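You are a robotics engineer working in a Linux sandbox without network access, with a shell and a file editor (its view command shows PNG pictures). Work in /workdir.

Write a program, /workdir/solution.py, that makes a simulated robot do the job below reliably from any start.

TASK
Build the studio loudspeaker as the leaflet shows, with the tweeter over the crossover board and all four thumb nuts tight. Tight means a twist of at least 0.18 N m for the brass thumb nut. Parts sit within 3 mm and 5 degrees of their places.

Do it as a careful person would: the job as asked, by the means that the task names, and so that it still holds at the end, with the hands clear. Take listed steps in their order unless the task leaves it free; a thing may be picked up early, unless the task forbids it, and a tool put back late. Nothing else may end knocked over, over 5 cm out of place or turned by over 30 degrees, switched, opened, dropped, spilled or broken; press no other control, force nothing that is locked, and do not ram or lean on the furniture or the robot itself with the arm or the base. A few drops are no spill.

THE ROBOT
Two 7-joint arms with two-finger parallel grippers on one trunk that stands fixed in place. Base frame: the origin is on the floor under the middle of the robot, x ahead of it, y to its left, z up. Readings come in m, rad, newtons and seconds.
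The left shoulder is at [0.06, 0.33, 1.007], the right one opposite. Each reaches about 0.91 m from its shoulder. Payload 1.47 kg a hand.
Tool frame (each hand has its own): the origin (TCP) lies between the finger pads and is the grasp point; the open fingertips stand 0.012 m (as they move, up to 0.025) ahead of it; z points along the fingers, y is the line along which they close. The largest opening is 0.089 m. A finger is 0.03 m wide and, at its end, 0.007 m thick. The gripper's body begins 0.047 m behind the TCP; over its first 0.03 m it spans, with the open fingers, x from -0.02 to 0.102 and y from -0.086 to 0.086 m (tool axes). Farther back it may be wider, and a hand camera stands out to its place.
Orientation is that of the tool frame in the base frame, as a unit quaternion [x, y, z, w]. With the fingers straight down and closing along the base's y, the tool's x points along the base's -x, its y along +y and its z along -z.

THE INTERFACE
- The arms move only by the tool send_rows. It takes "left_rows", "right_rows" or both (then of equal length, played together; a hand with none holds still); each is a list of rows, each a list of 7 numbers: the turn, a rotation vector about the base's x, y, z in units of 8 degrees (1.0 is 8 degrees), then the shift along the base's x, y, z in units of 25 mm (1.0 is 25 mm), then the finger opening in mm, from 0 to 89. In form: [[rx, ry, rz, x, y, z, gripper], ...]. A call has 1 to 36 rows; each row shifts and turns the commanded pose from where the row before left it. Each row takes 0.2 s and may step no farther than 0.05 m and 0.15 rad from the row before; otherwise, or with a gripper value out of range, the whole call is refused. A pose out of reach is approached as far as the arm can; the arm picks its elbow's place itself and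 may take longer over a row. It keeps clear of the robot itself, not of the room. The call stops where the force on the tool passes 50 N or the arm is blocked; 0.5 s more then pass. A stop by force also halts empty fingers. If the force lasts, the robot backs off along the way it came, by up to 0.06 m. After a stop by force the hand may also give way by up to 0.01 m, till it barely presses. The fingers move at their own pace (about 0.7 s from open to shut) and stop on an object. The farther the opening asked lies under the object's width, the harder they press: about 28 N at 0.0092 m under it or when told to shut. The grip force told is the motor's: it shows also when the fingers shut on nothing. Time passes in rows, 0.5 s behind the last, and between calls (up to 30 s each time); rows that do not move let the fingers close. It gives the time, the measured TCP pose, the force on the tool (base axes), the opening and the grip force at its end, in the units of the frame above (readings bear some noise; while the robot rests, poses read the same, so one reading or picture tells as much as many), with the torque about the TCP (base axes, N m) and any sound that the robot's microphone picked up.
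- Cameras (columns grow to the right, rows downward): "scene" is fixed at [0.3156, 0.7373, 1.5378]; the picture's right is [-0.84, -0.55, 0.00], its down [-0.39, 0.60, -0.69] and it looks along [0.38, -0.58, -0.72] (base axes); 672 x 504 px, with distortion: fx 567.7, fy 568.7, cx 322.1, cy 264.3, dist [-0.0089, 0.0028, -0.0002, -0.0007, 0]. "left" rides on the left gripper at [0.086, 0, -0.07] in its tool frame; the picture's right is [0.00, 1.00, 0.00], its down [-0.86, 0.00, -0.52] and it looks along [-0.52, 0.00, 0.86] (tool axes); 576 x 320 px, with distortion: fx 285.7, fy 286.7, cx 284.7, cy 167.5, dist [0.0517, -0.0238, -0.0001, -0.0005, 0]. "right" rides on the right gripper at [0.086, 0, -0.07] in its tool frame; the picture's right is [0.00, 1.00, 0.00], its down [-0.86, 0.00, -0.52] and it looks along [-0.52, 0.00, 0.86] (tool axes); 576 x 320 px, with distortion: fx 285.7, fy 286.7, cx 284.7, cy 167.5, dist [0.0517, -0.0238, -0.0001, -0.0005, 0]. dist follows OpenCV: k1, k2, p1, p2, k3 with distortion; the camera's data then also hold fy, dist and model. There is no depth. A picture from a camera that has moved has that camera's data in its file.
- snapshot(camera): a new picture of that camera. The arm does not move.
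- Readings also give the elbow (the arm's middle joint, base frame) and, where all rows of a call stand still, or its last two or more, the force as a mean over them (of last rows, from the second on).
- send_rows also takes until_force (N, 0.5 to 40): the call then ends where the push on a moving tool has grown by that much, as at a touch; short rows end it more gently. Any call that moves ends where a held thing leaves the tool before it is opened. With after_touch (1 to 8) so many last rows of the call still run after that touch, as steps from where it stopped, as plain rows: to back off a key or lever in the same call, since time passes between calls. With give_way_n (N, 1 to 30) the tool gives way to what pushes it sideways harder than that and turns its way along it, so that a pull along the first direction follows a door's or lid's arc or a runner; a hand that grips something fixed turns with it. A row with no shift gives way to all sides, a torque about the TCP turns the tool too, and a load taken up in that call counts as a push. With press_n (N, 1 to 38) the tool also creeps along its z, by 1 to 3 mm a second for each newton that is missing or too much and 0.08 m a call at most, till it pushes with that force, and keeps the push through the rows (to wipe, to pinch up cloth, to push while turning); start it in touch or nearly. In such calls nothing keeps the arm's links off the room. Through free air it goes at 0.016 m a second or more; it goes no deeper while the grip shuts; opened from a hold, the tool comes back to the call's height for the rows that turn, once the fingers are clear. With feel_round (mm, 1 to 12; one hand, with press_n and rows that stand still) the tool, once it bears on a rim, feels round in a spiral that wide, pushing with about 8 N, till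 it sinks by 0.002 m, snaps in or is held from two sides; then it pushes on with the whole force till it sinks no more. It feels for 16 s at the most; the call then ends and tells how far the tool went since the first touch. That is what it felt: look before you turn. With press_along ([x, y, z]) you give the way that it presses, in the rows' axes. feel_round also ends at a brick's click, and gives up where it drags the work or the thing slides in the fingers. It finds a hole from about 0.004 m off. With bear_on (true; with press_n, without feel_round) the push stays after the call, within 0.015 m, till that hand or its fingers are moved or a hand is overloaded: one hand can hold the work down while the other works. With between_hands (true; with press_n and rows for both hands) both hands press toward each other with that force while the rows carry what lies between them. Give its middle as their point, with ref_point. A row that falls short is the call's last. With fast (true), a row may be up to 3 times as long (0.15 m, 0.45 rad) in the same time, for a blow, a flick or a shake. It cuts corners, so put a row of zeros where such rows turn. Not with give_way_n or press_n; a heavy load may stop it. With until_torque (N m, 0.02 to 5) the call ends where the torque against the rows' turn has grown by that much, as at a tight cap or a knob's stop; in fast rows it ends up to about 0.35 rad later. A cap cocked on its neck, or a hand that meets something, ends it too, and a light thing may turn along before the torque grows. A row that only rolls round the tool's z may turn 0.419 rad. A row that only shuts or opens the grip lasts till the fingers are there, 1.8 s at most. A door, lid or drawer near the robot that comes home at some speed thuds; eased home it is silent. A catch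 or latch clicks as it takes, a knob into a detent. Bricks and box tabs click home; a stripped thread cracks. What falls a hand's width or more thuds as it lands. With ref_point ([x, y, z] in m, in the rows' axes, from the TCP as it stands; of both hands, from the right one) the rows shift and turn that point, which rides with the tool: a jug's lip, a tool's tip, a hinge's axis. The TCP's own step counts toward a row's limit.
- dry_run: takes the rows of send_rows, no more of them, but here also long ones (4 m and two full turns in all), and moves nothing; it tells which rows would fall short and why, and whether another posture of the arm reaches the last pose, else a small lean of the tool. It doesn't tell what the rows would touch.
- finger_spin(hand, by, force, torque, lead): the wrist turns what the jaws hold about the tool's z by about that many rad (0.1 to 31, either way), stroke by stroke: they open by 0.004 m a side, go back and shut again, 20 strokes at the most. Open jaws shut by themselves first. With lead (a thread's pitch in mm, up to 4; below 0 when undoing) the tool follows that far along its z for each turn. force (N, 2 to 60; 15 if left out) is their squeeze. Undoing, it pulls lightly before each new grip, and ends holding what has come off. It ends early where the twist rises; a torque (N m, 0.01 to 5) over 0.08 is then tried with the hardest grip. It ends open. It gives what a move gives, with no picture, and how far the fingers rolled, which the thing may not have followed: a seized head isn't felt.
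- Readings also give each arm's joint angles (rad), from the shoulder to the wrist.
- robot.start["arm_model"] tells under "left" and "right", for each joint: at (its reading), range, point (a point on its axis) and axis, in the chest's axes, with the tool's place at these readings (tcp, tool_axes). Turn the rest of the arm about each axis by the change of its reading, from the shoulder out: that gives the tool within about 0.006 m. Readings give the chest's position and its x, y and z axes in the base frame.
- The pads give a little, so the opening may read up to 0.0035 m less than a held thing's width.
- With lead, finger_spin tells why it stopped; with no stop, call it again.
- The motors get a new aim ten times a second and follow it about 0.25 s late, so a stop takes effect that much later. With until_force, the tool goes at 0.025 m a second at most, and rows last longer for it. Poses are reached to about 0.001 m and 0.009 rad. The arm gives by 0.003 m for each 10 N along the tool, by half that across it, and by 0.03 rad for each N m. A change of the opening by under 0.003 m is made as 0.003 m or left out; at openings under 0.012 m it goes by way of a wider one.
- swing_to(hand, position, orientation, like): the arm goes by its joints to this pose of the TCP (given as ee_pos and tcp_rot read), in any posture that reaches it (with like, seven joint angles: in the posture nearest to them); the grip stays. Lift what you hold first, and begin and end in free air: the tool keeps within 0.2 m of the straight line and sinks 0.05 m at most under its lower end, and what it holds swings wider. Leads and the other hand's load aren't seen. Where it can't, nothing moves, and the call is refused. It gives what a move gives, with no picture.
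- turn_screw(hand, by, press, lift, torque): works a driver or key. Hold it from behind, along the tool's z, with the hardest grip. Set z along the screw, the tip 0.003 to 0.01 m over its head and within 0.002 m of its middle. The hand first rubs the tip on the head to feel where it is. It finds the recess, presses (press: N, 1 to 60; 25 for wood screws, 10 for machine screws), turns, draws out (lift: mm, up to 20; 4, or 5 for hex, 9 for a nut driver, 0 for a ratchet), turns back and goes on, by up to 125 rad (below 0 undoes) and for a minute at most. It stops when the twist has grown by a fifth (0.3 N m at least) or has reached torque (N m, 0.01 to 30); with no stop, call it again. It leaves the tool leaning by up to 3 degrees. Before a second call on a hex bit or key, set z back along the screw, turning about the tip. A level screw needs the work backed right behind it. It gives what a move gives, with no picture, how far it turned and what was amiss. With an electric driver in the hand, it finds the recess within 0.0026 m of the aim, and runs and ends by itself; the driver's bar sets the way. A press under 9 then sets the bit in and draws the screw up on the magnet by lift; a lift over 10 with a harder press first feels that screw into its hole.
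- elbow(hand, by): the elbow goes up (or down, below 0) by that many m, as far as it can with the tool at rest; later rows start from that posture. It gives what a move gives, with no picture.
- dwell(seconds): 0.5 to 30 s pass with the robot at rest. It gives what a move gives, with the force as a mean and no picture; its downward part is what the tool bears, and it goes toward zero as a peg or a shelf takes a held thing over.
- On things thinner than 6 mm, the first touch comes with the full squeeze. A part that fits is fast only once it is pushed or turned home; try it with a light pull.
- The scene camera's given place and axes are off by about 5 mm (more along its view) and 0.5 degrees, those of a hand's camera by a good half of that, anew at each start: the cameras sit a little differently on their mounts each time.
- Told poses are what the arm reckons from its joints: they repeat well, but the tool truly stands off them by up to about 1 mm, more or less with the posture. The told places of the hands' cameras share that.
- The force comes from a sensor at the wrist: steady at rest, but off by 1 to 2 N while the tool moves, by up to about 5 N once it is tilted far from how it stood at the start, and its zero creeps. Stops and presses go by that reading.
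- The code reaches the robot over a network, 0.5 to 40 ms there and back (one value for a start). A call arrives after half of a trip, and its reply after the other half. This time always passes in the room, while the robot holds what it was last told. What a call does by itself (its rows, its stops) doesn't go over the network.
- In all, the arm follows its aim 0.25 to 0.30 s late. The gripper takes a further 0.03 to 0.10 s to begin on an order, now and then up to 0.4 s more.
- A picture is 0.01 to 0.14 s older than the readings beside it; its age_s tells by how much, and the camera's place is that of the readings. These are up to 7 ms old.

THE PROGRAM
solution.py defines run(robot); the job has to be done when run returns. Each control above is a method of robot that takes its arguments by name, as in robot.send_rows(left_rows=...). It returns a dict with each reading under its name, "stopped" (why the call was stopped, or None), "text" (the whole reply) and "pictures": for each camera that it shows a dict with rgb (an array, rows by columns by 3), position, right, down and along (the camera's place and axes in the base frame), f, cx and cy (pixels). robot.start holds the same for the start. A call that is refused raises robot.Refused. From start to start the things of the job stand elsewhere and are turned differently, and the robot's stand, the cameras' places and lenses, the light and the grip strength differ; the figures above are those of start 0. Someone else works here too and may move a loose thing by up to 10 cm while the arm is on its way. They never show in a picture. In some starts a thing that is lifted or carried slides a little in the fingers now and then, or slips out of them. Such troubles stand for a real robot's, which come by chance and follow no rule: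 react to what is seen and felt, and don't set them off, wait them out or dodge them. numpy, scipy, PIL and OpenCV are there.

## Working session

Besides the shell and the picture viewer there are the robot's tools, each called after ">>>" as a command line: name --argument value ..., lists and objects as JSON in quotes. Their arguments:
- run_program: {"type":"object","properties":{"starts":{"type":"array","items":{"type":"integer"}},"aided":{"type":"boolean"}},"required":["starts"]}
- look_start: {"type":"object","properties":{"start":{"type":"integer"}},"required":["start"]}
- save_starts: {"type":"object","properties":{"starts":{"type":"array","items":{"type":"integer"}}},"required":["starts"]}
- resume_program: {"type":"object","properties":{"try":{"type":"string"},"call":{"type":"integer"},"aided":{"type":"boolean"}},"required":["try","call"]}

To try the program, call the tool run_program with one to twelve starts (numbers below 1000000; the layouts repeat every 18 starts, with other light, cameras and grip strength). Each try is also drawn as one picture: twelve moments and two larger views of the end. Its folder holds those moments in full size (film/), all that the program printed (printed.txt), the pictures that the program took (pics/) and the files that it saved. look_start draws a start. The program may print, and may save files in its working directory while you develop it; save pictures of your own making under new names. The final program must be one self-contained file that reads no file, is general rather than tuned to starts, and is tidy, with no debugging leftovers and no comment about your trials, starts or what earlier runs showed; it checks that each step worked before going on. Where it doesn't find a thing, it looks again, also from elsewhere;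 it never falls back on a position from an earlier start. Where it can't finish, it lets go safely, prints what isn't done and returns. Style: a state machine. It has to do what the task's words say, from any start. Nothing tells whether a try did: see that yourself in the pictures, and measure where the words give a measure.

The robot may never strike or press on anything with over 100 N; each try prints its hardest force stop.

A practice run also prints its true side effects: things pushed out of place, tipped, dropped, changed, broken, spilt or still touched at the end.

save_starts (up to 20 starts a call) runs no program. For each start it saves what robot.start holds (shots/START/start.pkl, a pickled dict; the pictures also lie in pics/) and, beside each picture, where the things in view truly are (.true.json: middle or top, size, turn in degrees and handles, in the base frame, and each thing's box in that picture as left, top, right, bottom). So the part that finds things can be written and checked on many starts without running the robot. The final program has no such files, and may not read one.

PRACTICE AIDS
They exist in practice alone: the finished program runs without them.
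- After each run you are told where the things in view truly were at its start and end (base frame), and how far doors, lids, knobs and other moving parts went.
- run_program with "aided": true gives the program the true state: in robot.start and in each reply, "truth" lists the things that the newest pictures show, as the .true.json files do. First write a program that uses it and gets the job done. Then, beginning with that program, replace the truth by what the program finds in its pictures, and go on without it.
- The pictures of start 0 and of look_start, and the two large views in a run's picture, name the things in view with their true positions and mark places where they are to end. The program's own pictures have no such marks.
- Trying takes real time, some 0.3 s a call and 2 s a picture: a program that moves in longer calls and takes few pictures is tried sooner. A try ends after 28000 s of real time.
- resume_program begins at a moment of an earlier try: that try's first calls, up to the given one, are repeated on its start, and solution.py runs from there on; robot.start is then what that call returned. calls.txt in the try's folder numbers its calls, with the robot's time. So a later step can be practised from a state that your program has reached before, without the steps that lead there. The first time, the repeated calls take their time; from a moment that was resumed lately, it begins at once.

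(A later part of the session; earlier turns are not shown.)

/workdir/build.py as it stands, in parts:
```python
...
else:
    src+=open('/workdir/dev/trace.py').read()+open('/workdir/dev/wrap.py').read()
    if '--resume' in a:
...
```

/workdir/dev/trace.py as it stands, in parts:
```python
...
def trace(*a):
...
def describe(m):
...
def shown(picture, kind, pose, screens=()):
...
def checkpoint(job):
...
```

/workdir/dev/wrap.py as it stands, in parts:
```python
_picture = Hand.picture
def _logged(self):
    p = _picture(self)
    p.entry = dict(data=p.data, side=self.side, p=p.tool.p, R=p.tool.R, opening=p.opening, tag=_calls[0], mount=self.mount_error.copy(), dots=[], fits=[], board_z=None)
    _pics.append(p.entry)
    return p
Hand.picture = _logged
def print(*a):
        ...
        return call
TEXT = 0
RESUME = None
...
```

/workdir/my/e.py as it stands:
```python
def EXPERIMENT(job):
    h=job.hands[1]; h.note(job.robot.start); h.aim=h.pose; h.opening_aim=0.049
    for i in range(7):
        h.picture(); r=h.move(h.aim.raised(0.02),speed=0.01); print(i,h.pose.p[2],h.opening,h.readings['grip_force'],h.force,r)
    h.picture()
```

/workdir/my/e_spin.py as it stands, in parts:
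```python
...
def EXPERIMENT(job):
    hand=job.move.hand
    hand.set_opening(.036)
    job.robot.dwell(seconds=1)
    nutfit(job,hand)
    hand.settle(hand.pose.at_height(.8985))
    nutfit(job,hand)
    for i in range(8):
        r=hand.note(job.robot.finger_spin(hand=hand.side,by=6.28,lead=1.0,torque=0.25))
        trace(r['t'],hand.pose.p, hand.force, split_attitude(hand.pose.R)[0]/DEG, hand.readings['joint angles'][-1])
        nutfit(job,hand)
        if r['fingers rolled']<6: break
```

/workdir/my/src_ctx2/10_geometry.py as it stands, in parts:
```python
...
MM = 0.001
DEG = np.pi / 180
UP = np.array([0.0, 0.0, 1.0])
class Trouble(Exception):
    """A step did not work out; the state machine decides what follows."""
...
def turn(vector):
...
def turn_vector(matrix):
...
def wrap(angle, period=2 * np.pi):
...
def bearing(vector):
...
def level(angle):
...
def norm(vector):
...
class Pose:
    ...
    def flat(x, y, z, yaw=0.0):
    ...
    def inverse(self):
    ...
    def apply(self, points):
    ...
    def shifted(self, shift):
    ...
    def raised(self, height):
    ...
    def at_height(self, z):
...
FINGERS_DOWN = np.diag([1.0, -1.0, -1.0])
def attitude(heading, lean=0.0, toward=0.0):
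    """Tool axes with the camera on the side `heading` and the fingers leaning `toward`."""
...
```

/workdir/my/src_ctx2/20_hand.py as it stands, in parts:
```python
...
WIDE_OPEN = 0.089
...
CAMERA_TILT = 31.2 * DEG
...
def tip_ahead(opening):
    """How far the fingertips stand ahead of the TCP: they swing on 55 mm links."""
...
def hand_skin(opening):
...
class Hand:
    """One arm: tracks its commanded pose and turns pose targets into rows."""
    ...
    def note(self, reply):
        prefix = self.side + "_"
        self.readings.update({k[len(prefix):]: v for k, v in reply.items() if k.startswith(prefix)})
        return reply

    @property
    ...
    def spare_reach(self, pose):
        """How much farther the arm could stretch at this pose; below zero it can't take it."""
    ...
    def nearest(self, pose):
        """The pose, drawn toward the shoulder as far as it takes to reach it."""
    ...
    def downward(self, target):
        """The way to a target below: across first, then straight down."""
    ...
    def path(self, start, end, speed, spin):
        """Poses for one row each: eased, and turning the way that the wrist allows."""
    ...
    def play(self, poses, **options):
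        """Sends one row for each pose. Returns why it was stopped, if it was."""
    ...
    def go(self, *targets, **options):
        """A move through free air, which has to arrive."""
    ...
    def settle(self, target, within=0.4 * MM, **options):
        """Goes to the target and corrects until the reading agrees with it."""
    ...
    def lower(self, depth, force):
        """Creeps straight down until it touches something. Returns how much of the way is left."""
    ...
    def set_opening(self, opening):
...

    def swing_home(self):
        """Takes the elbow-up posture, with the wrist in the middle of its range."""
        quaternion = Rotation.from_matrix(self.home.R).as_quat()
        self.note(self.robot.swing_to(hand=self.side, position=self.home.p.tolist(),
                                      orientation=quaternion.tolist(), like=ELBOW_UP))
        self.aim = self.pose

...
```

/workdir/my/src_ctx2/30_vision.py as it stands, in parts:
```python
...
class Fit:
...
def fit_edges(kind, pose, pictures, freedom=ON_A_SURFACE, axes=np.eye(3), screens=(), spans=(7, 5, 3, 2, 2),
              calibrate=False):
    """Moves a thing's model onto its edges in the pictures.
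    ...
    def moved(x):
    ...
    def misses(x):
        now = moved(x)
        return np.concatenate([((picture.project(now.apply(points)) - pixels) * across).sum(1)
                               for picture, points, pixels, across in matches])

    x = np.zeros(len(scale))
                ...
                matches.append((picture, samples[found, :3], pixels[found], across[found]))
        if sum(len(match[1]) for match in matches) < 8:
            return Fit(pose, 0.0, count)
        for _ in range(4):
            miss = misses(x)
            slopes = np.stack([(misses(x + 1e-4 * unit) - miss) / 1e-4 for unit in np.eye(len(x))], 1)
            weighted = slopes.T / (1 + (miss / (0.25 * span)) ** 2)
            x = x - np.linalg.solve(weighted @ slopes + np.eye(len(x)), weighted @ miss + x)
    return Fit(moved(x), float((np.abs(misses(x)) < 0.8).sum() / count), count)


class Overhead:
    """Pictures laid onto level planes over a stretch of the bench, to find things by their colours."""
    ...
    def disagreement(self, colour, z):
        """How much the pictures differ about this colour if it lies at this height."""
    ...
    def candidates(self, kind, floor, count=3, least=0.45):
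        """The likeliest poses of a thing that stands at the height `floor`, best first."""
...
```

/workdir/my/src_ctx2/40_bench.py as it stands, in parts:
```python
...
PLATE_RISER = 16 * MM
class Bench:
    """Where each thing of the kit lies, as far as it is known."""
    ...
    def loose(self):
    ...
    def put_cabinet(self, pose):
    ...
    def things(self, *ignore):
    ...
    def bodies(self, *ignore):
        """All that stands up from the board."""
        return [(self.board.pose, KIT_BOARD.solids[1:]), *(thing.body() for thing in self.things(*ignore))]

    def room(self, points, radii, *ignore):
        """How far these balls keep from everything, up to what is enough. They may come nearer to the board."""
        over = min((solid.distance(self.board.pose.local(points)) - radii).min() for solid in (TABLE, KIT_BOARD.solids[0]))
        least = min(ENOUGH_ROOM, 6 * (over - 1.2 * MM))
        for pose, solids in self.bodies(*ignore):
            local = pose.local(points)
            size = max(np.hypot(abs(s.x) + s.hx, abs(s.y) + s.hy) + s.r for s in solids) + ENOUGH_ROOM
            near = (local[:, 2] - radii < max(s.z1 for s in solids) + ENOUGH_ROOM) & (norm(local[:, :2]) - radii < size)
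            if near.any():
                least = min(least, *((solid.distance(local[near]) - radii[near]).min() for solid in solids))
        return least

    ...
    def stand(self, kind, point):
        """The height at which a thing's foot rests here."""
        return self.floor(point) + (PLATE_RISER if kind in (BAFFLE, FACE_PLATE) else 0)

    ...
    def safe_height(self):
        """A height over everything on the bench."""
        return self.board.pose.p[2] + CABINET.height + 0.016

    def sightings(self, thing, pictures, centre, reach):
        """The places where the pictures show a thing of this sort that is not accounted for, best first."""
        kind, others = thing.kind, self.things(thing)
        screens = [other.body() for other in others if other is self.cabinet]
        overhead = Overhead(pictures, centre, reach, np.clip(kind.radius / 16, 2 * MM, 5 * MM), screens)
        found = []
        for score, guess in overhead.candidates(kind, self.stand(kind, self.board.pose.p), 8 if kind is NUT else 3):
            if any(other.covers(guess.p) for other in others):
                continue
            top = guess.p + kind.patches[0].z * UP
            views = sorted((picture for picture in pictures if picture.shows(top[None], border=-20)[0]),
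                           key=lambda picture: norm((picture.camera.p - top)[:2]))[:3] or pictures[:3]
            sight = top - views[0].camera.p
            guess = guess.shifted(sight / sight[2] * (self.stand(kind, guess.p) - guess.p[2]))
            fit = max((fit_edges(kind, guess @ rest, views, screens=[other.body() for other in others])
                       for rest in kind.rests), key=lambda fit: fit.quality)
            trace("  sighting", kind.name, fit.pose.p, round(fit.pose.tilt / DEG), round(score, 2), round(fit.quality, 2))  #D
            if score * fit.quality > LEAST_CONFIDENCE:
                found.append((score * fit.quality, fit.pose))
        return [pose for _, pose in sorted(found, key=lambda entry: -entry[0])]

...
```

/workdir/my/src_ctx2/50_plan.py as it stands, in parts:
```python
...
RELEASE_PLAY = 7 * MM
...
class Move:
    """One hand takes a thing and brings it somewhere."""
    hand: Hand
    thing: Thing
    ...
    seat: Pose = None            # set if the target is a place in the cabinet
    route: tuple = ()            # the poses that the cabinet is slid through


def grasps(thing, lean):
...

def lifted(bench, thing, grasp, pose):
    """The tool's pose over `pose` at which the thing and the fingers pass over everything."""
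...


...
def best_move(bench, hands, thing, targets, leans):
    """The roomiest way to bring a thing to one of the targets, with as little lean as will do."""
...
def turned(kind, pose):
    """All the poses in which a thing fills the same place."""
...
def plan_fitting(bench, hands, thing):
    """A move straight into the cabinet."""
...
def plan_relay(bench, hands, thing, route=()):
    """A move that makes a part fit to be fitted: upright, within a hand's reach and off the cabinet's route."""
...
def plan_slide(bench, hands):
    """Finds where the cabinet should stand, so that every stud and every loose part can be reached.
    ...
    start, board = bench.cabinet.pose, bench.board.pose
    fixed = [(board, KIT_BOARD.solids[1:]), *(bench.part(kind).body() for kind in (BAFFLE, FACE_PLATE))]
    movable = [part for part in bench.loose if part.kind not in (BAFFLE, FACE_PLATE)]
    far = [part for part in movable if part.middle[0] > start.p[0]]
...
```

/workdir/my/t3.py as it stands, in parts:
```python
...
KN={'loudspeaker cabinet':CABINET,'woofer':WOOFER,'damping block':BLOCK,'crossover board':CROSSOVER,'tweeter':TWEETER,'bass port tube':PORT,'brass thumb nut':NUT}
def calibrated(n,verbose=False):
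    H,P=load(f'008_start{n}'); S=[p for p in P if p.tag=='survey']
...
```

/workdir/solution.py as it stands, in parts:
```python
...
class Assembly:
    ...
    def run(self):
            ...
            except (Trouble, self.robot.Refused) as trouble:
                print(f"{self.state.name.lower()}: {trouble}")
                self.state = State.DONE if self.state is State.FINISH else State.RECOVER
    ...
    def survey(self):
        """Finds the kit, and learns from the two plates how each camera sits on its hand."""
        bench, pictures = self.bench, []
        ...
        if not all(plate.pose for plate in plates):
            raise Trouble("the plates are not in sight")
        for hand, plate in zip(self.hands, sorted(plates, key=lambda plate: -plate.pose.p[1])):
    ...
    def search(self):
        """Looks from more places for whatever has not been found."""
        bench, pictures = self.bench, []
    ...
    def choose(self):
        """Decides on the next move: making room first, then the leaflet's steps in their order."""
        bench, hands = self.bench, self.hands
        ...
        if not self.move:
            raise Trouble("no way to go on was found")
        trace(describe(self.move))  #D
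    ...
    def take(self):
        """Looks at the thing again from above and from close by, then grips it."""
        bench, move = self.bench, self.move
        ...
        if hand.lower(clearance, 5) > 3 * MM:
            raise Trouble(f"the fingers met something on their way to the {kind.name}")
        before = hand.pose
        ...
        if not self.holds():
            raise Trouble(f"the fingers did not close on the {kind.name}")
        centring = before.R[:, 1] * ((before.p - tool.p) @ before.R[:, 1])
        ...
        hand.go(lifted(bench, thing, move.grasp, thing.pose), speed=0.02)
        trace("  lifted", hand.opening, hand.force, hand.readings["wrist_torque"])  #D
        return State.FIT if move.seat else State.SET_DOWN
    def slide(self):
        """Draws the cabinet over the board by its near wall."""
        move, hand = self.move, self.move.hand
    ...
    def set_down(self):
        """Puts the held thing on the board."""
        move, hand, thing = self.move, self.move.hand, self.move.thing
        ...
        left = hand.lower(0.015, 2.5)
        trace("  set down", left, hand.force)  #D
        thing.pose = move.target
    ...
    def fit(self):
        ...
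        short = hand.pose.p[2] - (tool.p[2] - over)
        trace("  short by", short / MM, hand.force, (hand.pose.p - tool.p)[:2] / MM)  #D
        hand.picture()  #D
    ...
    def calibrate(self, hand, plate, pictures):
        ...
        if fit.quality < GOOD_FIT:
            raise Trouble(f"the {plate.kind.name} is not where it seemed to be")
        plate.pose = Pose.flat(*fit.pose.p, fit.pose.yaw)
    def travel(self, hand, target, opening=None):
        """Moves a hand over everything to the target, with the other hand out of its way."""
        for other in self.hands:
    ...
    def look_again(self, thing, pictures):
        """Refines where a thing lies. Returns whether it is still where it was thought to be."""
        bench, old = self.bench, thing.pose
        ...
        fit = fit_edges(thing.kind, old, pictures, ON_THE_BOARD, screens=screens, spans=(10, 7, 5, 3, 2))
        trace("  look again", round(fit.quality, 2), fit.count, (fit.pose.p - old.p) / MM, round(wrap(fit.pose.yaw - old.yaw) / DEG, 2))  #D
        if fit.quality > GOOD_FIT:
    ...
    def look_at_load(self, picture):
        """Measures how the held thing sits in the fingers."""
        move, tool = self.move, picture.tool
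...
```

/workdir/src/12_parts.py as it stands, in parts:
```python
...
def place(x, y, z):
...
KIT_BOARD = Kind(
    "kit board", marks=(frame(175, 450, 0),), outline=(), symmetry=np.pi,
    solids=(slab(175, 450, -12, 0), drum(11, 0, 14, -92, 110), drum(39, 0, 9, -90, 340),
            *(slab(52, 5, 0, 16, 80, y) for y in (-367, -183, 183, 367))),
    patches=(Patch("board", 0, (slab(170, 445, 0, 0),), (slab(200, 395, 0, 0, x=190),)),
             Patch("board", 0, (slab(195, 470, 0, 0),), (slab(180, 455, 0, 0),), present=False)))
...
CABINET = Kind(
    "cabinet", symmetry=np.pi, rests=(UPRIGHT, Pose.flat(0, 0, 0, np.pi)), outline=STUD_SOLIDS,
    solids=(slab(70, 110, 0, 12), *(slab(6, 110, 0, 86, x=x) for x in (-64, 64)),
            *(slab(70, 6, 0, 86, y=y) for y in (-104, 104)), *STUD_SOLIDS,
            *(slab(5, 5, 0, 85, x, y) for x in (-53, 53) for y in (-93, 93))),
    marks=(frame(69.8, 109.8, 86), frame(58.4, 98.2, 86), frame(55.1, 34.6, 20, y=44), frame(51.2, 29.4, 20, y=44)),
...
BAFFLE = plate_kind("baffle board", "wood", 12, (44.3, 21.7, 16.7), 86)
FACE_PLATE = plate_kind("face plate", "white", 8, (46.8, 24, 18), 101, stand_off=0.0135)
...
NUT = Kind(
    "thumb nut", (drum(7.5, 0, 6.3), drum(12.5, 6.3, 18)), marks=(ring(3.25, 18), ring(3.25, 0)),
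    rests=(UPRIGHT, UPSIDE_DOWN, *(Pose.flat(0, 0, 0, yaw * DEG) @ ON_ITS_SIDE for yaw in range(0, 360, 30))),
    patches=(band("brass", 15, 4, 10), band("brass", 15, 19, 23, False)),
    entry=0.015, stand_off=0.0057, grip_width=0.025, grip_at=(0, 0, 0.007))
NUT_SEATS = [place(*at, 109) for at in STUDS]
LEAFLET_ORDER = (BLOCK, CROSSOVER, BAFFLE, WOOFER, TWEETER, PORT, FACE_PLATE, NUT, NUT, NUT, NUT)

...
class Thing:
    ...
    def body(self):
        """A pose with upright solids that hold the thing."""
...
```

```bash
cd /workdir; cat > src/60_job.py <<'E'


# ------------------------------------------------------------- the state machine

class State(Enum):
    SURVEY = auto()
    SEARCH = auto()
    CHOOSE = auto()
    TAKE = auto()
    SLIDE = auto()
    SET_DOWN = auto()
    FIT = auto()
    CHECK = auto()
    RUN_DOWN = auto()
    TIGHTEN = auto()
    RECOVER = auto()
    FINISH = auto()
    DONE = auto()


LOOK_DOWN = attitude(0, CAMERA_TILT, 0)
GOOD_FIT = 0.55
FIXED = 1e-5
# How far a thing may be off what is known of it: three shifts and three turns.
ON_THE_BOARD = np.array([0.01, 0.01, 0.6 * MM, FIXED, FIXED, 0.1])
JUST_GRIPPED = np.array([2 * MM, 2 * MM, 0.05 * MM, FIXED, FIXED, 0.03])
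HELD_STILL = np.array([0.05 * MM, 0.1 * MM, 0.05 * MM, FIXED, FIXED, FIXED])
SLID_IN_THE_FINGERS = np.array([3 * MM, 0.3 * MM, 4 * MM, 0.005, 0.08, 0.01])
IN_ITS_SEAT = np.array([3 * MM, 3 * MM, 2 * MM, 0.03, 0.03, 0.05])
ON_ITS_STUD = np.array([0.2 * MM, 0.2 * MM, 4 * MM, FIXED, FIXED, FIXED])

HOME_WITHIN = 2.8 * MM
THREAD_PITCH = 1.0 * MM
RUN_DOWN_GAP = 0.8 * MM      # a nut is left this loose until all four are on, or the face plate would tilt
TIGHT = 0.26                 # N m, with a margin for the wrist's sensor
CROSSWISE = (0, 3, 1, 2)
MOST_TROUBLES = 12


class Assembly:
    def __init__(self, robot):
        self.robot = robot
        self.hands = [Hand(robot, "left"), Hand(robot, "right")]
        self.bench = Bench()
        self.move = None
        self.searches = 0
        self.troubles = 0
        self.tightenings = 0
        self.tight_in_a_row = 0
        self.state = State.SURVEY

    def run(self):
        steps = {State.SURVEY: self.survey, State.SEARCH: self.search, State.CHOOSE: self.choose,
                 State.TAKE: self.take, State.SLIDE: self.slide, State.SET_DOWN: self.set_down,
                 State.FIT: self.fit, State.CHECK: self.check, State.RUN_DOWN: self.run_down,
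                 State.TIGHTEN: self.tighten, State.RECOVER: self.recover, State.FINISH: self.finish}
        while self.state is not State.DONE:
            checkpoint(self)  #D
            try:
                self.state = steps[self.state]()
            except (Trouble, self.robot.Refused) as trouble:
                print(f"{self.state.name.lower()}: {trouble}")
                self.troubles += 1
                self.state = State.DONE if self.state is State.FINISH else State.RECOVER

    # -- states

    def survey(self):
        """Finds the kit, and learns from the two plates how each camera sits on its hand."""
        bench, pictures = self.bench, []
        for hand in self.hands:
            hand.swing_home()
            for y in (0.08, 0.27, 0.43):
                hand.go(Pose(np.array([0.58, y * hand.sign, hand.home.p[2]]), LOOK_DOWN))
                pictures.append(hand.picture())
        overhead = Overhead(pictures, (0.68, 0), (0.27, 0.68), 5 * MM)
        height = min(np.arange(0.62, 0.88, 0.01), key=lambda z: overhead.disagreement("board", z))
        plates = [bench.part(kind) for kind in (BAFFLE, FACE_PLATE)]
        for plate in plates:
            for _, guess in overhead.candidates(plate.kind, height, 1):
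                plate.pose = guess
        if not all(plate.pose for plate in plates):
            raise Trouble("the plates are not in sight")
        for hand, plate in zip(self.hands, sorted(plates, key=lambda plate: -plate.pose.p[1])):
            self.calibrate(hand, plate, [picture for picture in pictures if picture.hand is hand])
        height = np.mean([plate.pose.p[2] for plate in plates]) - PLATE_RISER
        middle = np.mean([plate.pose.p for plate in plates], 0)
        guess = Pose.flat(*middle[:2], height, plates[0].pose.yaw) @ place(-80, 0, 0)
        bench.board.pose = fit_edges(KIT_BOARD, guess, pictures, screens=[plate.body() for plate in plates]).pose
        trace("board", bench.board.pose.p, bench.board.pose.yaw)  #D
        bench.search(pictures)
        return State.SEARCH

    def search(self):
        """Looks from more places for whatever has not been found."""
        bench, pictures = self.bench, []
        for ahead, aside in ((0.105, 0.10), (-0.08, 0.12), (-0.08, 0.36), (0.09, 0.36)):
            if not bench.missing:
                self.searches = 0
                return State.CHOOSE
            for hand in self.hands:
                offset = 0.03 * level(2.4 * self.searches) * bool(self.searches)
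                point = bench.board.pose.apply((ahead, aside * hand.sign, 0.26)) + offset
                self.travel(hand, hand.nearest(Pose(point, LOOK_DOWN)), WIDE_OPEN)
                pictures.append(hand.picture())
            bench.search(pictures)
        self.searches += 1
        if bench.missing and self.searches >= 3:
            return State.FINISH
        return State.SEARCH

    def choose(self):
        """Decides on the next move: making room first, then the leaflet's steps in their order."""
        bench, hands = self.bench, self.hands
        self.move = None
        if self.troubles > MOST_TROUBLES:
            return State.FINISH
        if bench.missing:
            return State.SEARCH
        if not bench.loose:
            return State.TIGHTEN
        slide = None if bench.part(BAFFLE).seat else plan_slide(bench, hands)
        if slide:
            route, in_way = slide
            self.move = (plan_relay(bench, hands, in_way[0], route) if in_way else
                         best_move(bench, hands, bench.cabinet, lambda grasp: route[-1:], [0]))
            if self.move and not in_way:
                self.move.route = route
        else:
            due = [part for part in bench.loose if part.kind is bench.loose[0].kind]
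            fittings = filter(None, (plan_fitting(bench, hands, part) for part in due))
            self.move = (max(fittings, key=lambda move: move.room, default=None)
                         or next(filter(None, (plan_relay(bench, hands, part) for part in due)), None))
        if not self.move:
            print("no way to go on was found")
            return State.FINISH
        trace(describe(self.move))  #D
        return State.TAKE

    def take(self):
        """Looks at the thing again from above and from close by, then grips it."""
        bench, move = self.bench, self.move
        hand, thing, kind = move.hand, move.thing, move.thing.kind
        if move.seat and kind in PLATES:
            self.travel(hand, lifted(bench, thing, move.grasp, move.target), WIDE_OPEN)
            self.look_at_work([hand.picture()])
        self.travel(hand, lifted(bench, thing, move.grasp, thing.pose), WIDE_OPEN)
        pictures = [hand.picture()]
        if not self.look_again(thing, pictures):
            return State.CHOOSE
        hand.opening_aim = kind.grip_width + kind.grip_play
        clearance = kind.height - kind.grip_at[2] + 0.012 if kind is not CABINET else 0.04
        hand.play([hand.aim] * 2)
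        hand.go(*hand.downward((thing.pose @ move.grasp).raised(clearance)), speed=0.025)
        pictures.append(hand.picture())
        if not self.look_again(thing, pictures):
            return State.CHOOSE
        tool = thing.pose @ move.grasp
        hand.settle(tool.raised(clearance), 0.7 * MM)
        if hand.lower(clearance, 5) > 3 * MM:
            raise Trouble(f"the fingers met something on their way to the {kind.name}")
        hand.set_opening(max(kind.grip_width - kind.squeeze, 0))
        trace("  grip", hand.opening, hand.readings["grip_force"], hand.force, (hand.pose.p - tool.p) / MM)  #D
        if not self.holds():
            raise Trouble(f"the fingers did not close on the {kind.name}")
        if move.route:
            move.grasp = thing.pose.inverse() @ hand.pose
            return State.SLIDE
        picture = hand.picture()
        fit = fit_edges(kind, thing.pose, [picture], JUST_GRIPPED, screens=bench.screens(thing), spans=(5, 3, 2, 2))
        trace("  gripped", round(fit.quality, 2), fit.count, (fit.pose.p - thing.pose.p) / MM)  #D
        shown(picture, kind, fit.pose, bench.screens(thing))  #D
        if fit.quality > GOOD_FIT:
            thing.pose = fit.pose
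        move.grasp, move.held = thing.pose.inverse() @ picture.tool, True
        hand.go(hand.aim.raised(0.02), speed=0.006)
        hand.go(lifted(bench, thing, move.grasp, thing.pose), speed=0.02)
        trace("  lifted", hand.opening, hand.force, hand.readings["wrist_torque"])  #D
        return State.FIT if move.seat else State.SET_DOWN

    def slide(self):
        """Draws the cabinet over the board by its near wall."""
        move, hand, cabinet = self.move, self.move.hand, self.bench.cabinet
        start = hand.aim
        stopped = hand.move(*(start.shifted(pose.p - move.route[0].p) for pose in move.route[1:]),
                            speed=0.005, until_force=20)
        trace("  slid", stopped, hand.force)  #D
        end = hand.pose @ move.grasp.inverse()
        self.bench.put_cabinet(Pose.flat(*end.p[:2], cabinet.pose.p[2], end.yaw))
        self.let_go(0.02)
        self.look_again(cabinet, [hand.picture()])
        if stopped:
            raise Trouble("the cabinet met something on its way")
        return State.CHOOSE

    def set_down(self):
        """Puts the held thing on the board."""
        move, hand, thing = self.move, self.move.hand, self.move.thing
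        self.travel(hand, lifted(self.bench, thing, move.grasp, move.target))
        self.look_at_load(hand.picture())
        hand.go(*hand.downward((move.target @ move.grasp).raised(0.012)), speed=0.02)
        left = hand.lower(0.016, 2.5)
        trace("  set down", left, hand.force)  #D
        thing.pose = move.target
        self.let_go(thing.kind.grip_play)
        self.look_again(thing, [hand.picture()])
        return State.CHOOSE

    def fit(self):
        """Lines the held part up with its place and lowers it home; it is let go only there."""
        move, thing = self.move, self.move.thing
        for _ in range(3):
            self.travel(move.hand, lifted(self.bench, thing, move.grasp, move.target))
            self.line_up()
            if self.insert():
                thing.seat, thing.pose = move.seat, move.target
                self.let_go(RELEASE_PLAY)
                return State.RUN_DOWN if thing.kind is NUT else State.CHECK
        raise Trouble(f"the {thing.kind.name} does not go into its place")

    def check(self):
        """Looks from two sides whether the part that was let go sits in its place."""
        bench, hand, thing = self.bench, self.move.hand, self.move.thing
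        pictures = [hand.picture()]
        self.travel(hand, hand.nearest(Pose(bench.cabinet.pose.p + (-0.045, 0, 0.18), LOOK_DOWN)), WIDE_OPEN)
        pictures.append(hand.picture())
        if thing.kind not in PLATES:
            self.look_at_work(pictures)
        fit = fit_edges(thing.kind, thing.pose, pictures, IN_ITS_SEAT, screens=bench.screens(thing))
        off = thing.pose.inverse() @ fit.pose
        trace("  check", round(fit.quality, 2), fit.count, off.p / MM, turn_vector(off.R) / DEG)  #D
        for picture in pictures: shown(picture, thing.kind, fit.pose, bench.screens(thing))  #D
        return State.CHOOSE

    def run_down(self):
        """Spins the nut that was just put on its stud down to just over the face plate."""
        hand, nut = self.move.hand, self.move.thing
        for _ in range(3):
            gap = self.reach_for_nut(hand, nut)
            if gap < RUN_DOWN_GAP + THREAD_PITCH or self.spin(hand, nut, gap, gap - RUN_DOWN_GAP)[0]:
                break
        return State.CHOOSE

    def tighten(self):
        """Tightens one nut. They are taken crosswise, round after round, until none of them gives any more."""
        seat = NUT_SEATS[CROSSWISE[self.tightenings % 4]]
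        nut = next(part for part in self.bench.parts if part.seat is seat)
        over = self.bench.cabinet.pose.apply(seat.p) + 0.055 * UP
        hand = max(self.hands, key=lambda hand: hand.spare_reach(Pose(over, FINGERS_DOWN)))
        self.tightenings += 1
        gap = self.reach_for_nut(hand, nut)
        tight, rolled = self.spin(hand, nut, gap, max(gap, 0) + 2.5 * THREAD_PITCH, torque=TIGHT)
        self.tight_in_a_row = (self.tight_in_a_row + 1 if rolled < 0.6 else 1) if tight else 0
        return State.FINISH if self.tight_in_a_row == 4 or self.tightenings >= 20 else State.TIGHTEN

    def recover(self):
        """Puts back what the hand still holds, or else frees the hand and finds out where the thing now lies."""
        move = self.move
        if not move:
            return State.CHOOSE if self.bench.board.pose else State.FINISH
        hand, thing = move.hand, move.thing
        hand.aim = hand.pose
        if move.held and self.holds() and move.seat:
            move.seat, move.target = None, thing.pose
            return State.SET_DOWN
        self.move = None
        hand.set_opening(hand.opening + RELEASE_PLAY)
        hand.go(self.over_everything(hand, hand.aim)[0], speed=0.02)
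        hand.set_opening(WIDE_OPEN)
        if move.held:
            thing.pose = None
        elif not thing.seat:
            self.look_again(thing, [hand.picture()])
        return State.CHOOSE

    def finish(self):
        """Takes the hands away, and tells what is not done."""
        for part in self.bench.loose:
            print(f"not done: the {part.kind.name} is not in its place")
        if self.tight_in_a_row < 4:
            print("not done: the thumb nuts are not all tight")
        for hand in self.hands:
            self.travel(hand, hand.home)
        return State.DONE

    # -- moving

    def travel(self, hand, target, opening=None):
        """Moves a hand over everything to the target, with the other hand out of its way."""
        for other in self.hands:
            if other is not hand and norm(other.aim.p - other.home.p) > 0.01:
                other.go(*self.over_everything(other, other.home))
        way = self.over_everything(hand, target)
        if opening is not None and norm(way[0].p - hand.aim.p) > 5 * MM:
            hand.go(way.pop(0))
        if opening is not None:
            hand.opening_aim = opening
        hand.go(*way, speed=0.04 if opening is not None else 0.025)

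    def over_everything(self, hand, target):
        lowest = hand.aim.apply(hand_skin(round(hand.opening_aim, 3)))[:, 2].min()
        start = hand.aim.raised(max(self.bench.safe_height - lowest, 0))
        if start.p[2] > target.p[2]:
            return [start, hand.nearest(target.at_height(start.p[2])), target]
        return [start, hand.nearest(start.at_height(min(target.p[2], start.p[2] + 0.04))), target]

    def holds(self):
        kind = self.move.thing.kind
        return abs(self.move.hand.opening - kind.grip_width) < 0.6 * kind.squeeze + 2 * MM

    def let_go(self, play):
        hand, self.move.held = self.move.hand, False
        hand.set_opening(max(hand.opening, self.move.thing.kind.grip_width) + play)
        hand.go(hand.aim.raised(0.02), speed=0.008)
        hand.go(self.over_everything(hand, hand.aim)[0], speed=0.025)
        hand.set_opening(WIDE_OPEN)

    def line_up(self):
        """Brings the held part to just over its place, by pictures that show them both."""
        move, hand, kind = self.move, self.move.hand, self.move.thing.kind
        for _ in range(5):
            picture = hand.picture()
            self.look_at_load(picture)
            if kind not in PLATES:
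                self.look_at_work([picture])
            seat = self.bench.cabinet.pose @ move.seat
            move.target = min(turned(kind, seat), key=lambda pose: abs(wrap(pose.yaw - move.target.yaw)))
            tool = (move.target @ move.grasp).raised(kind.entry + 5 * MM)
            miss, twist = tool.p - hand.pose.p, turn_vector(tool.R @ hand.pose.R.T)
            trace("  align", miss / MM, twist / DEG)  #D
            if abs(miss[2]) < 2 * MM and norm(miss[:2]) < 0.5 * MM and norm(twist) < 0.6 * DEG:
                return
            hand.go(*hand.downward(tool), speed=0.015)
            hand.settle(tool, 0.3 * MM)

    def insert(self):
        """Lowers the held part, feeling for the way in if it meets a rim. Returns whether it went home."""
        move, hand = self.move, self.move.hand
        home = (move.target @ move.grasp).p[2] + move.thing.kind.stand_off
        hand.lower(hand.pose.p[2] - home + 3 * MM, 4)
        trace("  short by", (hand.pose.p[2] - home) / MM, hand.force, (hand.pose.p - (move.target @ move.grasp).p)[:2] / MM)  #D
        if hand.pose.p[2] - home > HOME_WITHIN:
            hand.play([hand.aim] * 2, press_n=8, press_along=[0, 0, -1], feel_round=3)
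            trace("  felt; short by", (hand.pose.p[2] - home) / MM, hand.force, (hand.pose.p - (move.target @ move.grasp).p)[:2] / MM)  #D
        hand.picture()  #D
        return hand.pose.p[2] - home < HOME_WITHIN and self.holds()

    def reach_for_nut(self, hand, nut):
        """Brings the open fingers over a nut on its stud. Returns the gap between the nut and the face plate."""
        self.travel(hand, nut_grip(hand, nut.pose).at_height(self.bench.safe_height + 0.026), NUT.grip_width + 0.014)
        picture = hand.picture()
        self.look_at_work([picture])
        fit = max((fit_edges(NUT, nut.pose.raised(gap), [picture], ON_ITS_STUD, screens=self.bench.screens(nut, self.bench.cabinet))
                   for gap in (0, 3 * MM, 6 * MM, 10 * MM, 14 * MM)), key=lambda fit: fit.quality)
        trace("  nut", round(fit.quality, 2), fit.count, (fit.pose.p - nut.pose.p) / MM)  #D
        shown(picture, NUT, fit.pose)  #D
        if fit.quality < GOOD_FIT:
            nut.pose = nut.seat = None
            raise Trouble("a nut is not on its stud")
        return fit.pose.p[2] - nut.pose.p[2]

    def spin(self, hand, nut, gap, travel, **limit):
        """Screws a nut down by `travel` at most. Returns whether the twist ended it, and the turn in rad."""
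        grip = nut_grip(hand, nut.pose.raised(gap))
        hand.settle(grip.raised(0.014), 0.4 * MM)
        if hand.lower(0.014, 5) > 3 * MM:
            raise Trouble("the fingers met something on their way to a nut")
        reply = hand.spin(min(2 * np.pi * travel / THREAD_PITCH, 31), lead=THREAD_PITCH / MM, **limit)
        trace("  spun", reply["fingers rolled"], reply["strokes"], hand.readings["wrist_torque"], (hand.pose.p - grip.p) / MM, reply["t"])  #D
        hand.go(hand.aim.raised(0.025), speed=0.01)
        hand.unwind()
        return "twist" in (reply["stopped"] or ""), reply["fingers rolled"]

    # -- looking

    def calibrate(self, hand, plate, pictures):
        free = [0.02, 0.02, 0.02, FIXED, FIXED, 0.3]
        plate.pose = fit_edges(plate.kind, plate.pose, pictures, free, spans=(9, 7, 5, 3)).pose
        for heading, lean, back, up in ((-90, 0, 0.025, 0.13), (0, 28, 0, 0.12), (0, 0, 0.025, 0.11), (90, 0, 0.025, 0.13)):
            view = Pose(plate.pose.p + (-back, 0, up), attitude(heading * DEG * hand.sign, lean * DEG, 0))
            hand.go(hand.nearest(view))
            pictures.append(hand.picture())
        hand.go(hand.aim.at_height(hand.home.p[2] - 0.06).shifted((-0.06, 0, 0)), hand.home)
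        fit = fit_edges(plate.kind, plate.pose, pictures, [*free[:3], 0.004, 0.004, 0.3],
                        spans=(12, 9, 7, 5, 3, 2, 2), calibrate=True)
        trace("calibrated", fit.quality, fit.pose.p, hand.mount_error / MM)  #D
        if fit.quality < GOOD_FIT:
            raise Trouble(f"the {plate.kind.name} is not where it seemed to be")
        plate.pose = Pose.flat(*fit.pose.p, fit.pose.yaw)

    def look_again(self, thing, pictures):
        """Refines where a thing lies. Returns whether it is still where it was thought to be."""
        bench, old = self.bench, thing.pose
        fit = fit_edges(thing.kind, old, pictures, ON_THE_BOARD, screens=bench.screens(thing), spans=(10, 7, 5, 3, 2))
        trace("  look again", round(fit.quality, 2), fit.count, (fit.pose.p - old.p) / MM, round(wrap(fit.pose.yaw - old.yaw) / DEG, 2))  #D
        shown(pictures[-1], thing.kind, fit.pose, bench.screens(thing))  #D
        if fit.quality > GOOD_FIT:
            pose = fit.pose
        else:
            pose = next(iter(bench.sightings(thing, pictures[-1:], old.p, (0.14, 0.14))), None)
        if thing is bench.cabinet and pose:
            bench.put_cabinet(pose)
        thing.pose = pose
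        return fit.quality > GOOD_FIT and norm(pose.p - old.p) < 6 * MM

    def look_at_load(self, picture):
        """Measures how the held thing sits in the fingers."""
        move, kind, tool = self.move, self.move.thing.kind, picture.tool
        if not self.holds():
            raise Trouble(f"the {kind.name} has slipped out")
        expected, screens = tool @ move.grasp.inverse(), self.bench.screens(move.thing)
        fit = fit_edges(kind, expected, [picture], HELD_STILL, tool.R, screens, spans=(3, 2, 2))
        slid = max((fit_edges(kind, expected.raised(-drop), [picture], SLID_IN_THE_FINGERS, tool.R, screens, (10, 7, 5, 3, 2, 2))
                    for drop in (0, 3 * MM, 7 * MM)), key=lambda fit: fit.quality)
        for f in (fit, slid): trace("  load", round(f.quality, 2), f.count, tool.R.T @ (f.pose.apply(kind.middle) - expected.apply(kind.middle)) / MM, tool.R.T @ turn_vector(f.pose.R @ expected.R.T) / DEG)  #D
        if slid.quality > max(fit.quality + 0.12, GOOD_FIT):
            fit = slid
            trace("  SLID")  #D
        shown(picture, kind, fit.pose, screens)  #D
        if fit.quality > GOOD_FIT:
            move.grasp = fit.pose.inverse() @ tool

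    def look_at_work(self, pictures):
        """Measures where the cabinet stands, by the uppermost edges of what is built."""
        bench, move = self.bench, self.move
        top = next((part for part in (bench.part(FACE_PLATE), bench.part(BAFFLE)) if part.seat), bench.cabinet)
        screens = bench.screens(top)
        if move and move.held:
            screens = [*bench.screens(top, move.thing), (pictures[0].tool @ move.grasp.inverse(), move.thing.kind.solids)]
        fit = fit_edges(top.kind, top.pose, pictures, ON_THE_BOARD, screens=screens, spans=(10, 7, 5, 3, 2))
        trace("  work", round(fit.quality, 2), fit.count, (fit.pose.p - top.pose.p) / MM, round(wrap(fit.pose.yaw - top.pose.yaw) / DEG, 2))  #D
        shown(pictures[-1], top.kind, fit.pose, screens)  #D
        if fit.quality > GOOD_FIT and fit.count > 40:
            bench.put_cabinet(fit.pose @ top.pose.inverse() @ bench.cabinet.pose)


def run(robot):
    Assembly(robot).run()
E
python3 - <<'E'
import sys; sys.path.insert(0,'dev'); from sub import sub
sub('src/12_parts.py',"LEAFLET_ORDER = ","PLATES = (BAFFLE, FACE_PLATE)\nLEAFLET_ORDER = ","1, 36))","1, 64))")
sub('src/20_hand.py',"    def swing_home(self):",'''    def spin(self, angle, **options):
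        """Turns what is between the fingers clockwise, stroke by stroke; they end open."""
        reply = self.note(self.robot.finger_spin(hand=self.side, by=float(angle), **options))
        self.aim, self.opening_aim = self.pose, self.opening
        return reply

    def unwind(self):
        """Rolls the wrist back to the middle of its range."""
        start, roll = self.aim, self.readings["joint angles"][-1]
        count = int(abs(roll) / 0.3) + 1
        self.play([Pose(start.p, start.R @ turn(-roll * (i + 1) / count * UP)) for i in range(count)])

    def swing_home(self):''')
sub('src/30_vision.py',"    return Fit(moved(x), float(","""    now = moved(x)
    if not kind.symmetry:
        now = now @ Pose.flat(0, 0, 0, -turn_vector(pose.R.T @ now.R)[2])
    return Fit(now, float(""")
sub('src/40_bench.py',"    def room(self, points",'''    def screens(self, *ignore):
        """The things that can hide others in a picture."""
        return [thing.body() for thing in self.things(*ignore)]

    def room(self, points''',"[(self.board.pose, KIT_BOARD.solids[1:]), *(thing.body() for thing in self.things(*ignore))]","[(self.board.pose, KIT_BOARD.solids[1:]), *self.screens(*ignore)]",
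"kind in (BAFFLE, FACE_PLATE) else 0","kind in PLATES else 0","CABINET.height + 0.016","CABINET.height + 0.019","screens=[other.body() for other in others])","screens=self.screens(thing))")
sub('src/50_plan.py',"    route: tuple = ()            # the poses that the cabinet is slid through\n","    route: tuple = ()            # the poses that the cabinet is slid through\n    held: bool = False\n",
"def lifted(bench",'''def nut_grip(hand, pose):
    """The tool's pose for turning a nut, with the wrist in the middle of its range."""
    return Pose(pose.apply(NUT.grip_at) + UP * tip_ahead(NUT.grip_width), attitude(bearing(pose.p - hand.shoulder)))


def lifted(bench''',"for kind in (BAFFLE, FACE_PLATE))]","for kind in PLATES)]","not in (BAFFLE, FACE_PLATE)]","not in PLATES]")
sub('dev/wrap.py',"            return reply\n","            if reply.get('truth') is not None: _truth[:] = [reply['truth']]\n            return reply\n",
"    _pics.append(p.entry)\n","    p.entry['truth'] = _truth[0] if _truth else None\n    _pics.append(p.entry)\n","_picture = Hand.picture\n","_picture = Hand.picture; _truth = []\n","TEXT = 0","TEXT = 600")
E
python3 build.py dev
```

```text
(no output)
```

>>> run_program --starts '[0]' --aided true

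```text
start 0: the program ran to its end; ended at 1519 s after 901 calls; force stops 0; side effects: none; picture: runs/015_start0/film.png
truly, at the start (base frame, m): crossover board middle [0.584, 0.353, 0.769], turned 79.0 degrees; damping block middle [0.535, -0.014, 0.767], turned 3.0 degrees; baffle board middle [0.735, 0.395, 0.774], turned -90.0 degrees; woofer middle [0.565, 0.46, 0.784], turned -90.0 degrees; tweeter middle [0.522, -0.198, 0.769], turned 51.0 degrees; bass port tube middle [0.501, 0.1, 0.78], turned -31.0 degrees; loudspeaker face plate middle [0.735, -0.155, 0.772], turned -90.0 degrees; brass thumb nut middle [0.639, -0.154, 0.761], turned 0.0 degrees; brass thumb nut middle [0.598, -0.135, 0.761], turned -88.0 degrees; brass thumb nut middle [0.481, 0.194, 0.761], turned 178.0 degrees; brass thumb nut middle [0.546, -0.105, 0.761], turned 139.0 degrees; loudspeaker kit board middle [0.655, 0.12, 0.754], turned -90.0 degrees; loudspeaker cabinet middle [0.717, 0.12, 0.814], turned -90.0 degrees
truly, at the end (base frame, m): baffle board middle [0.619, 0.073, 0.844], turned -90.0 degrees; woofer middle [0.619, 0.11, 0.842], turned -121.0 degrees; tweeter middle [0.642, 0.017, 0.847], turned 66.0 degrees; bass port tube middle [0.501, 0.084, 0.78], turned 0.0 degrees; loudspeaker face plate middle [0.735, -0.155, 0.772], turned -90.0 degrees; brass thumb nut middle [0.639, -0.154, 0.761], turned 0.0 degrees; brass thumb nut middle [0.598, -0.135, 0.761], turned -88.0 degrees; brass thumb nut middle [0.481, 0.194, 0.761], turned 178.0 degrees; brass thumb nut middle [0.546, -0.105, 0.761], turned 139.0 degrees
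[289] fit: the bass port tube does not go into its place
[343] fit: the bass port tube does not go into its place
[403] fit: the bass port tube does not go into its place
[470] fit: the bass port tube does not go into its place
[521] fit: the left arm did not get where it was sent (it fell short)
[573] fit: the bass port tube does not go into its place
[608] fit: the left arm did not get where it was sent (it fell short)
[639] fit: the left arm did not get where it was sent (it fell short)
[679] fit: the left arm did not get where it was sent (it fell short)
[739] fit: the bass port tube does not go into its place
[796] fit: the bass port tube does not go into its place
[855] fit: the bass port tube does not go into its place
[890] fit: the left arm did not get where it was sent (it fell short)
[899] not done: the bass port tube is not in its place
[899] not done: the face plate is not in its place
[899] not done: the thumb nut is not in its place
[899] not done: the thumb nut is not in its place
[899] not done: the thumb nut is not in its place
[899] not done: the thumb nut is not in its place
[899] not done: the thumb nuts are not all tight
calls 901 pics 239 cpu 52
```

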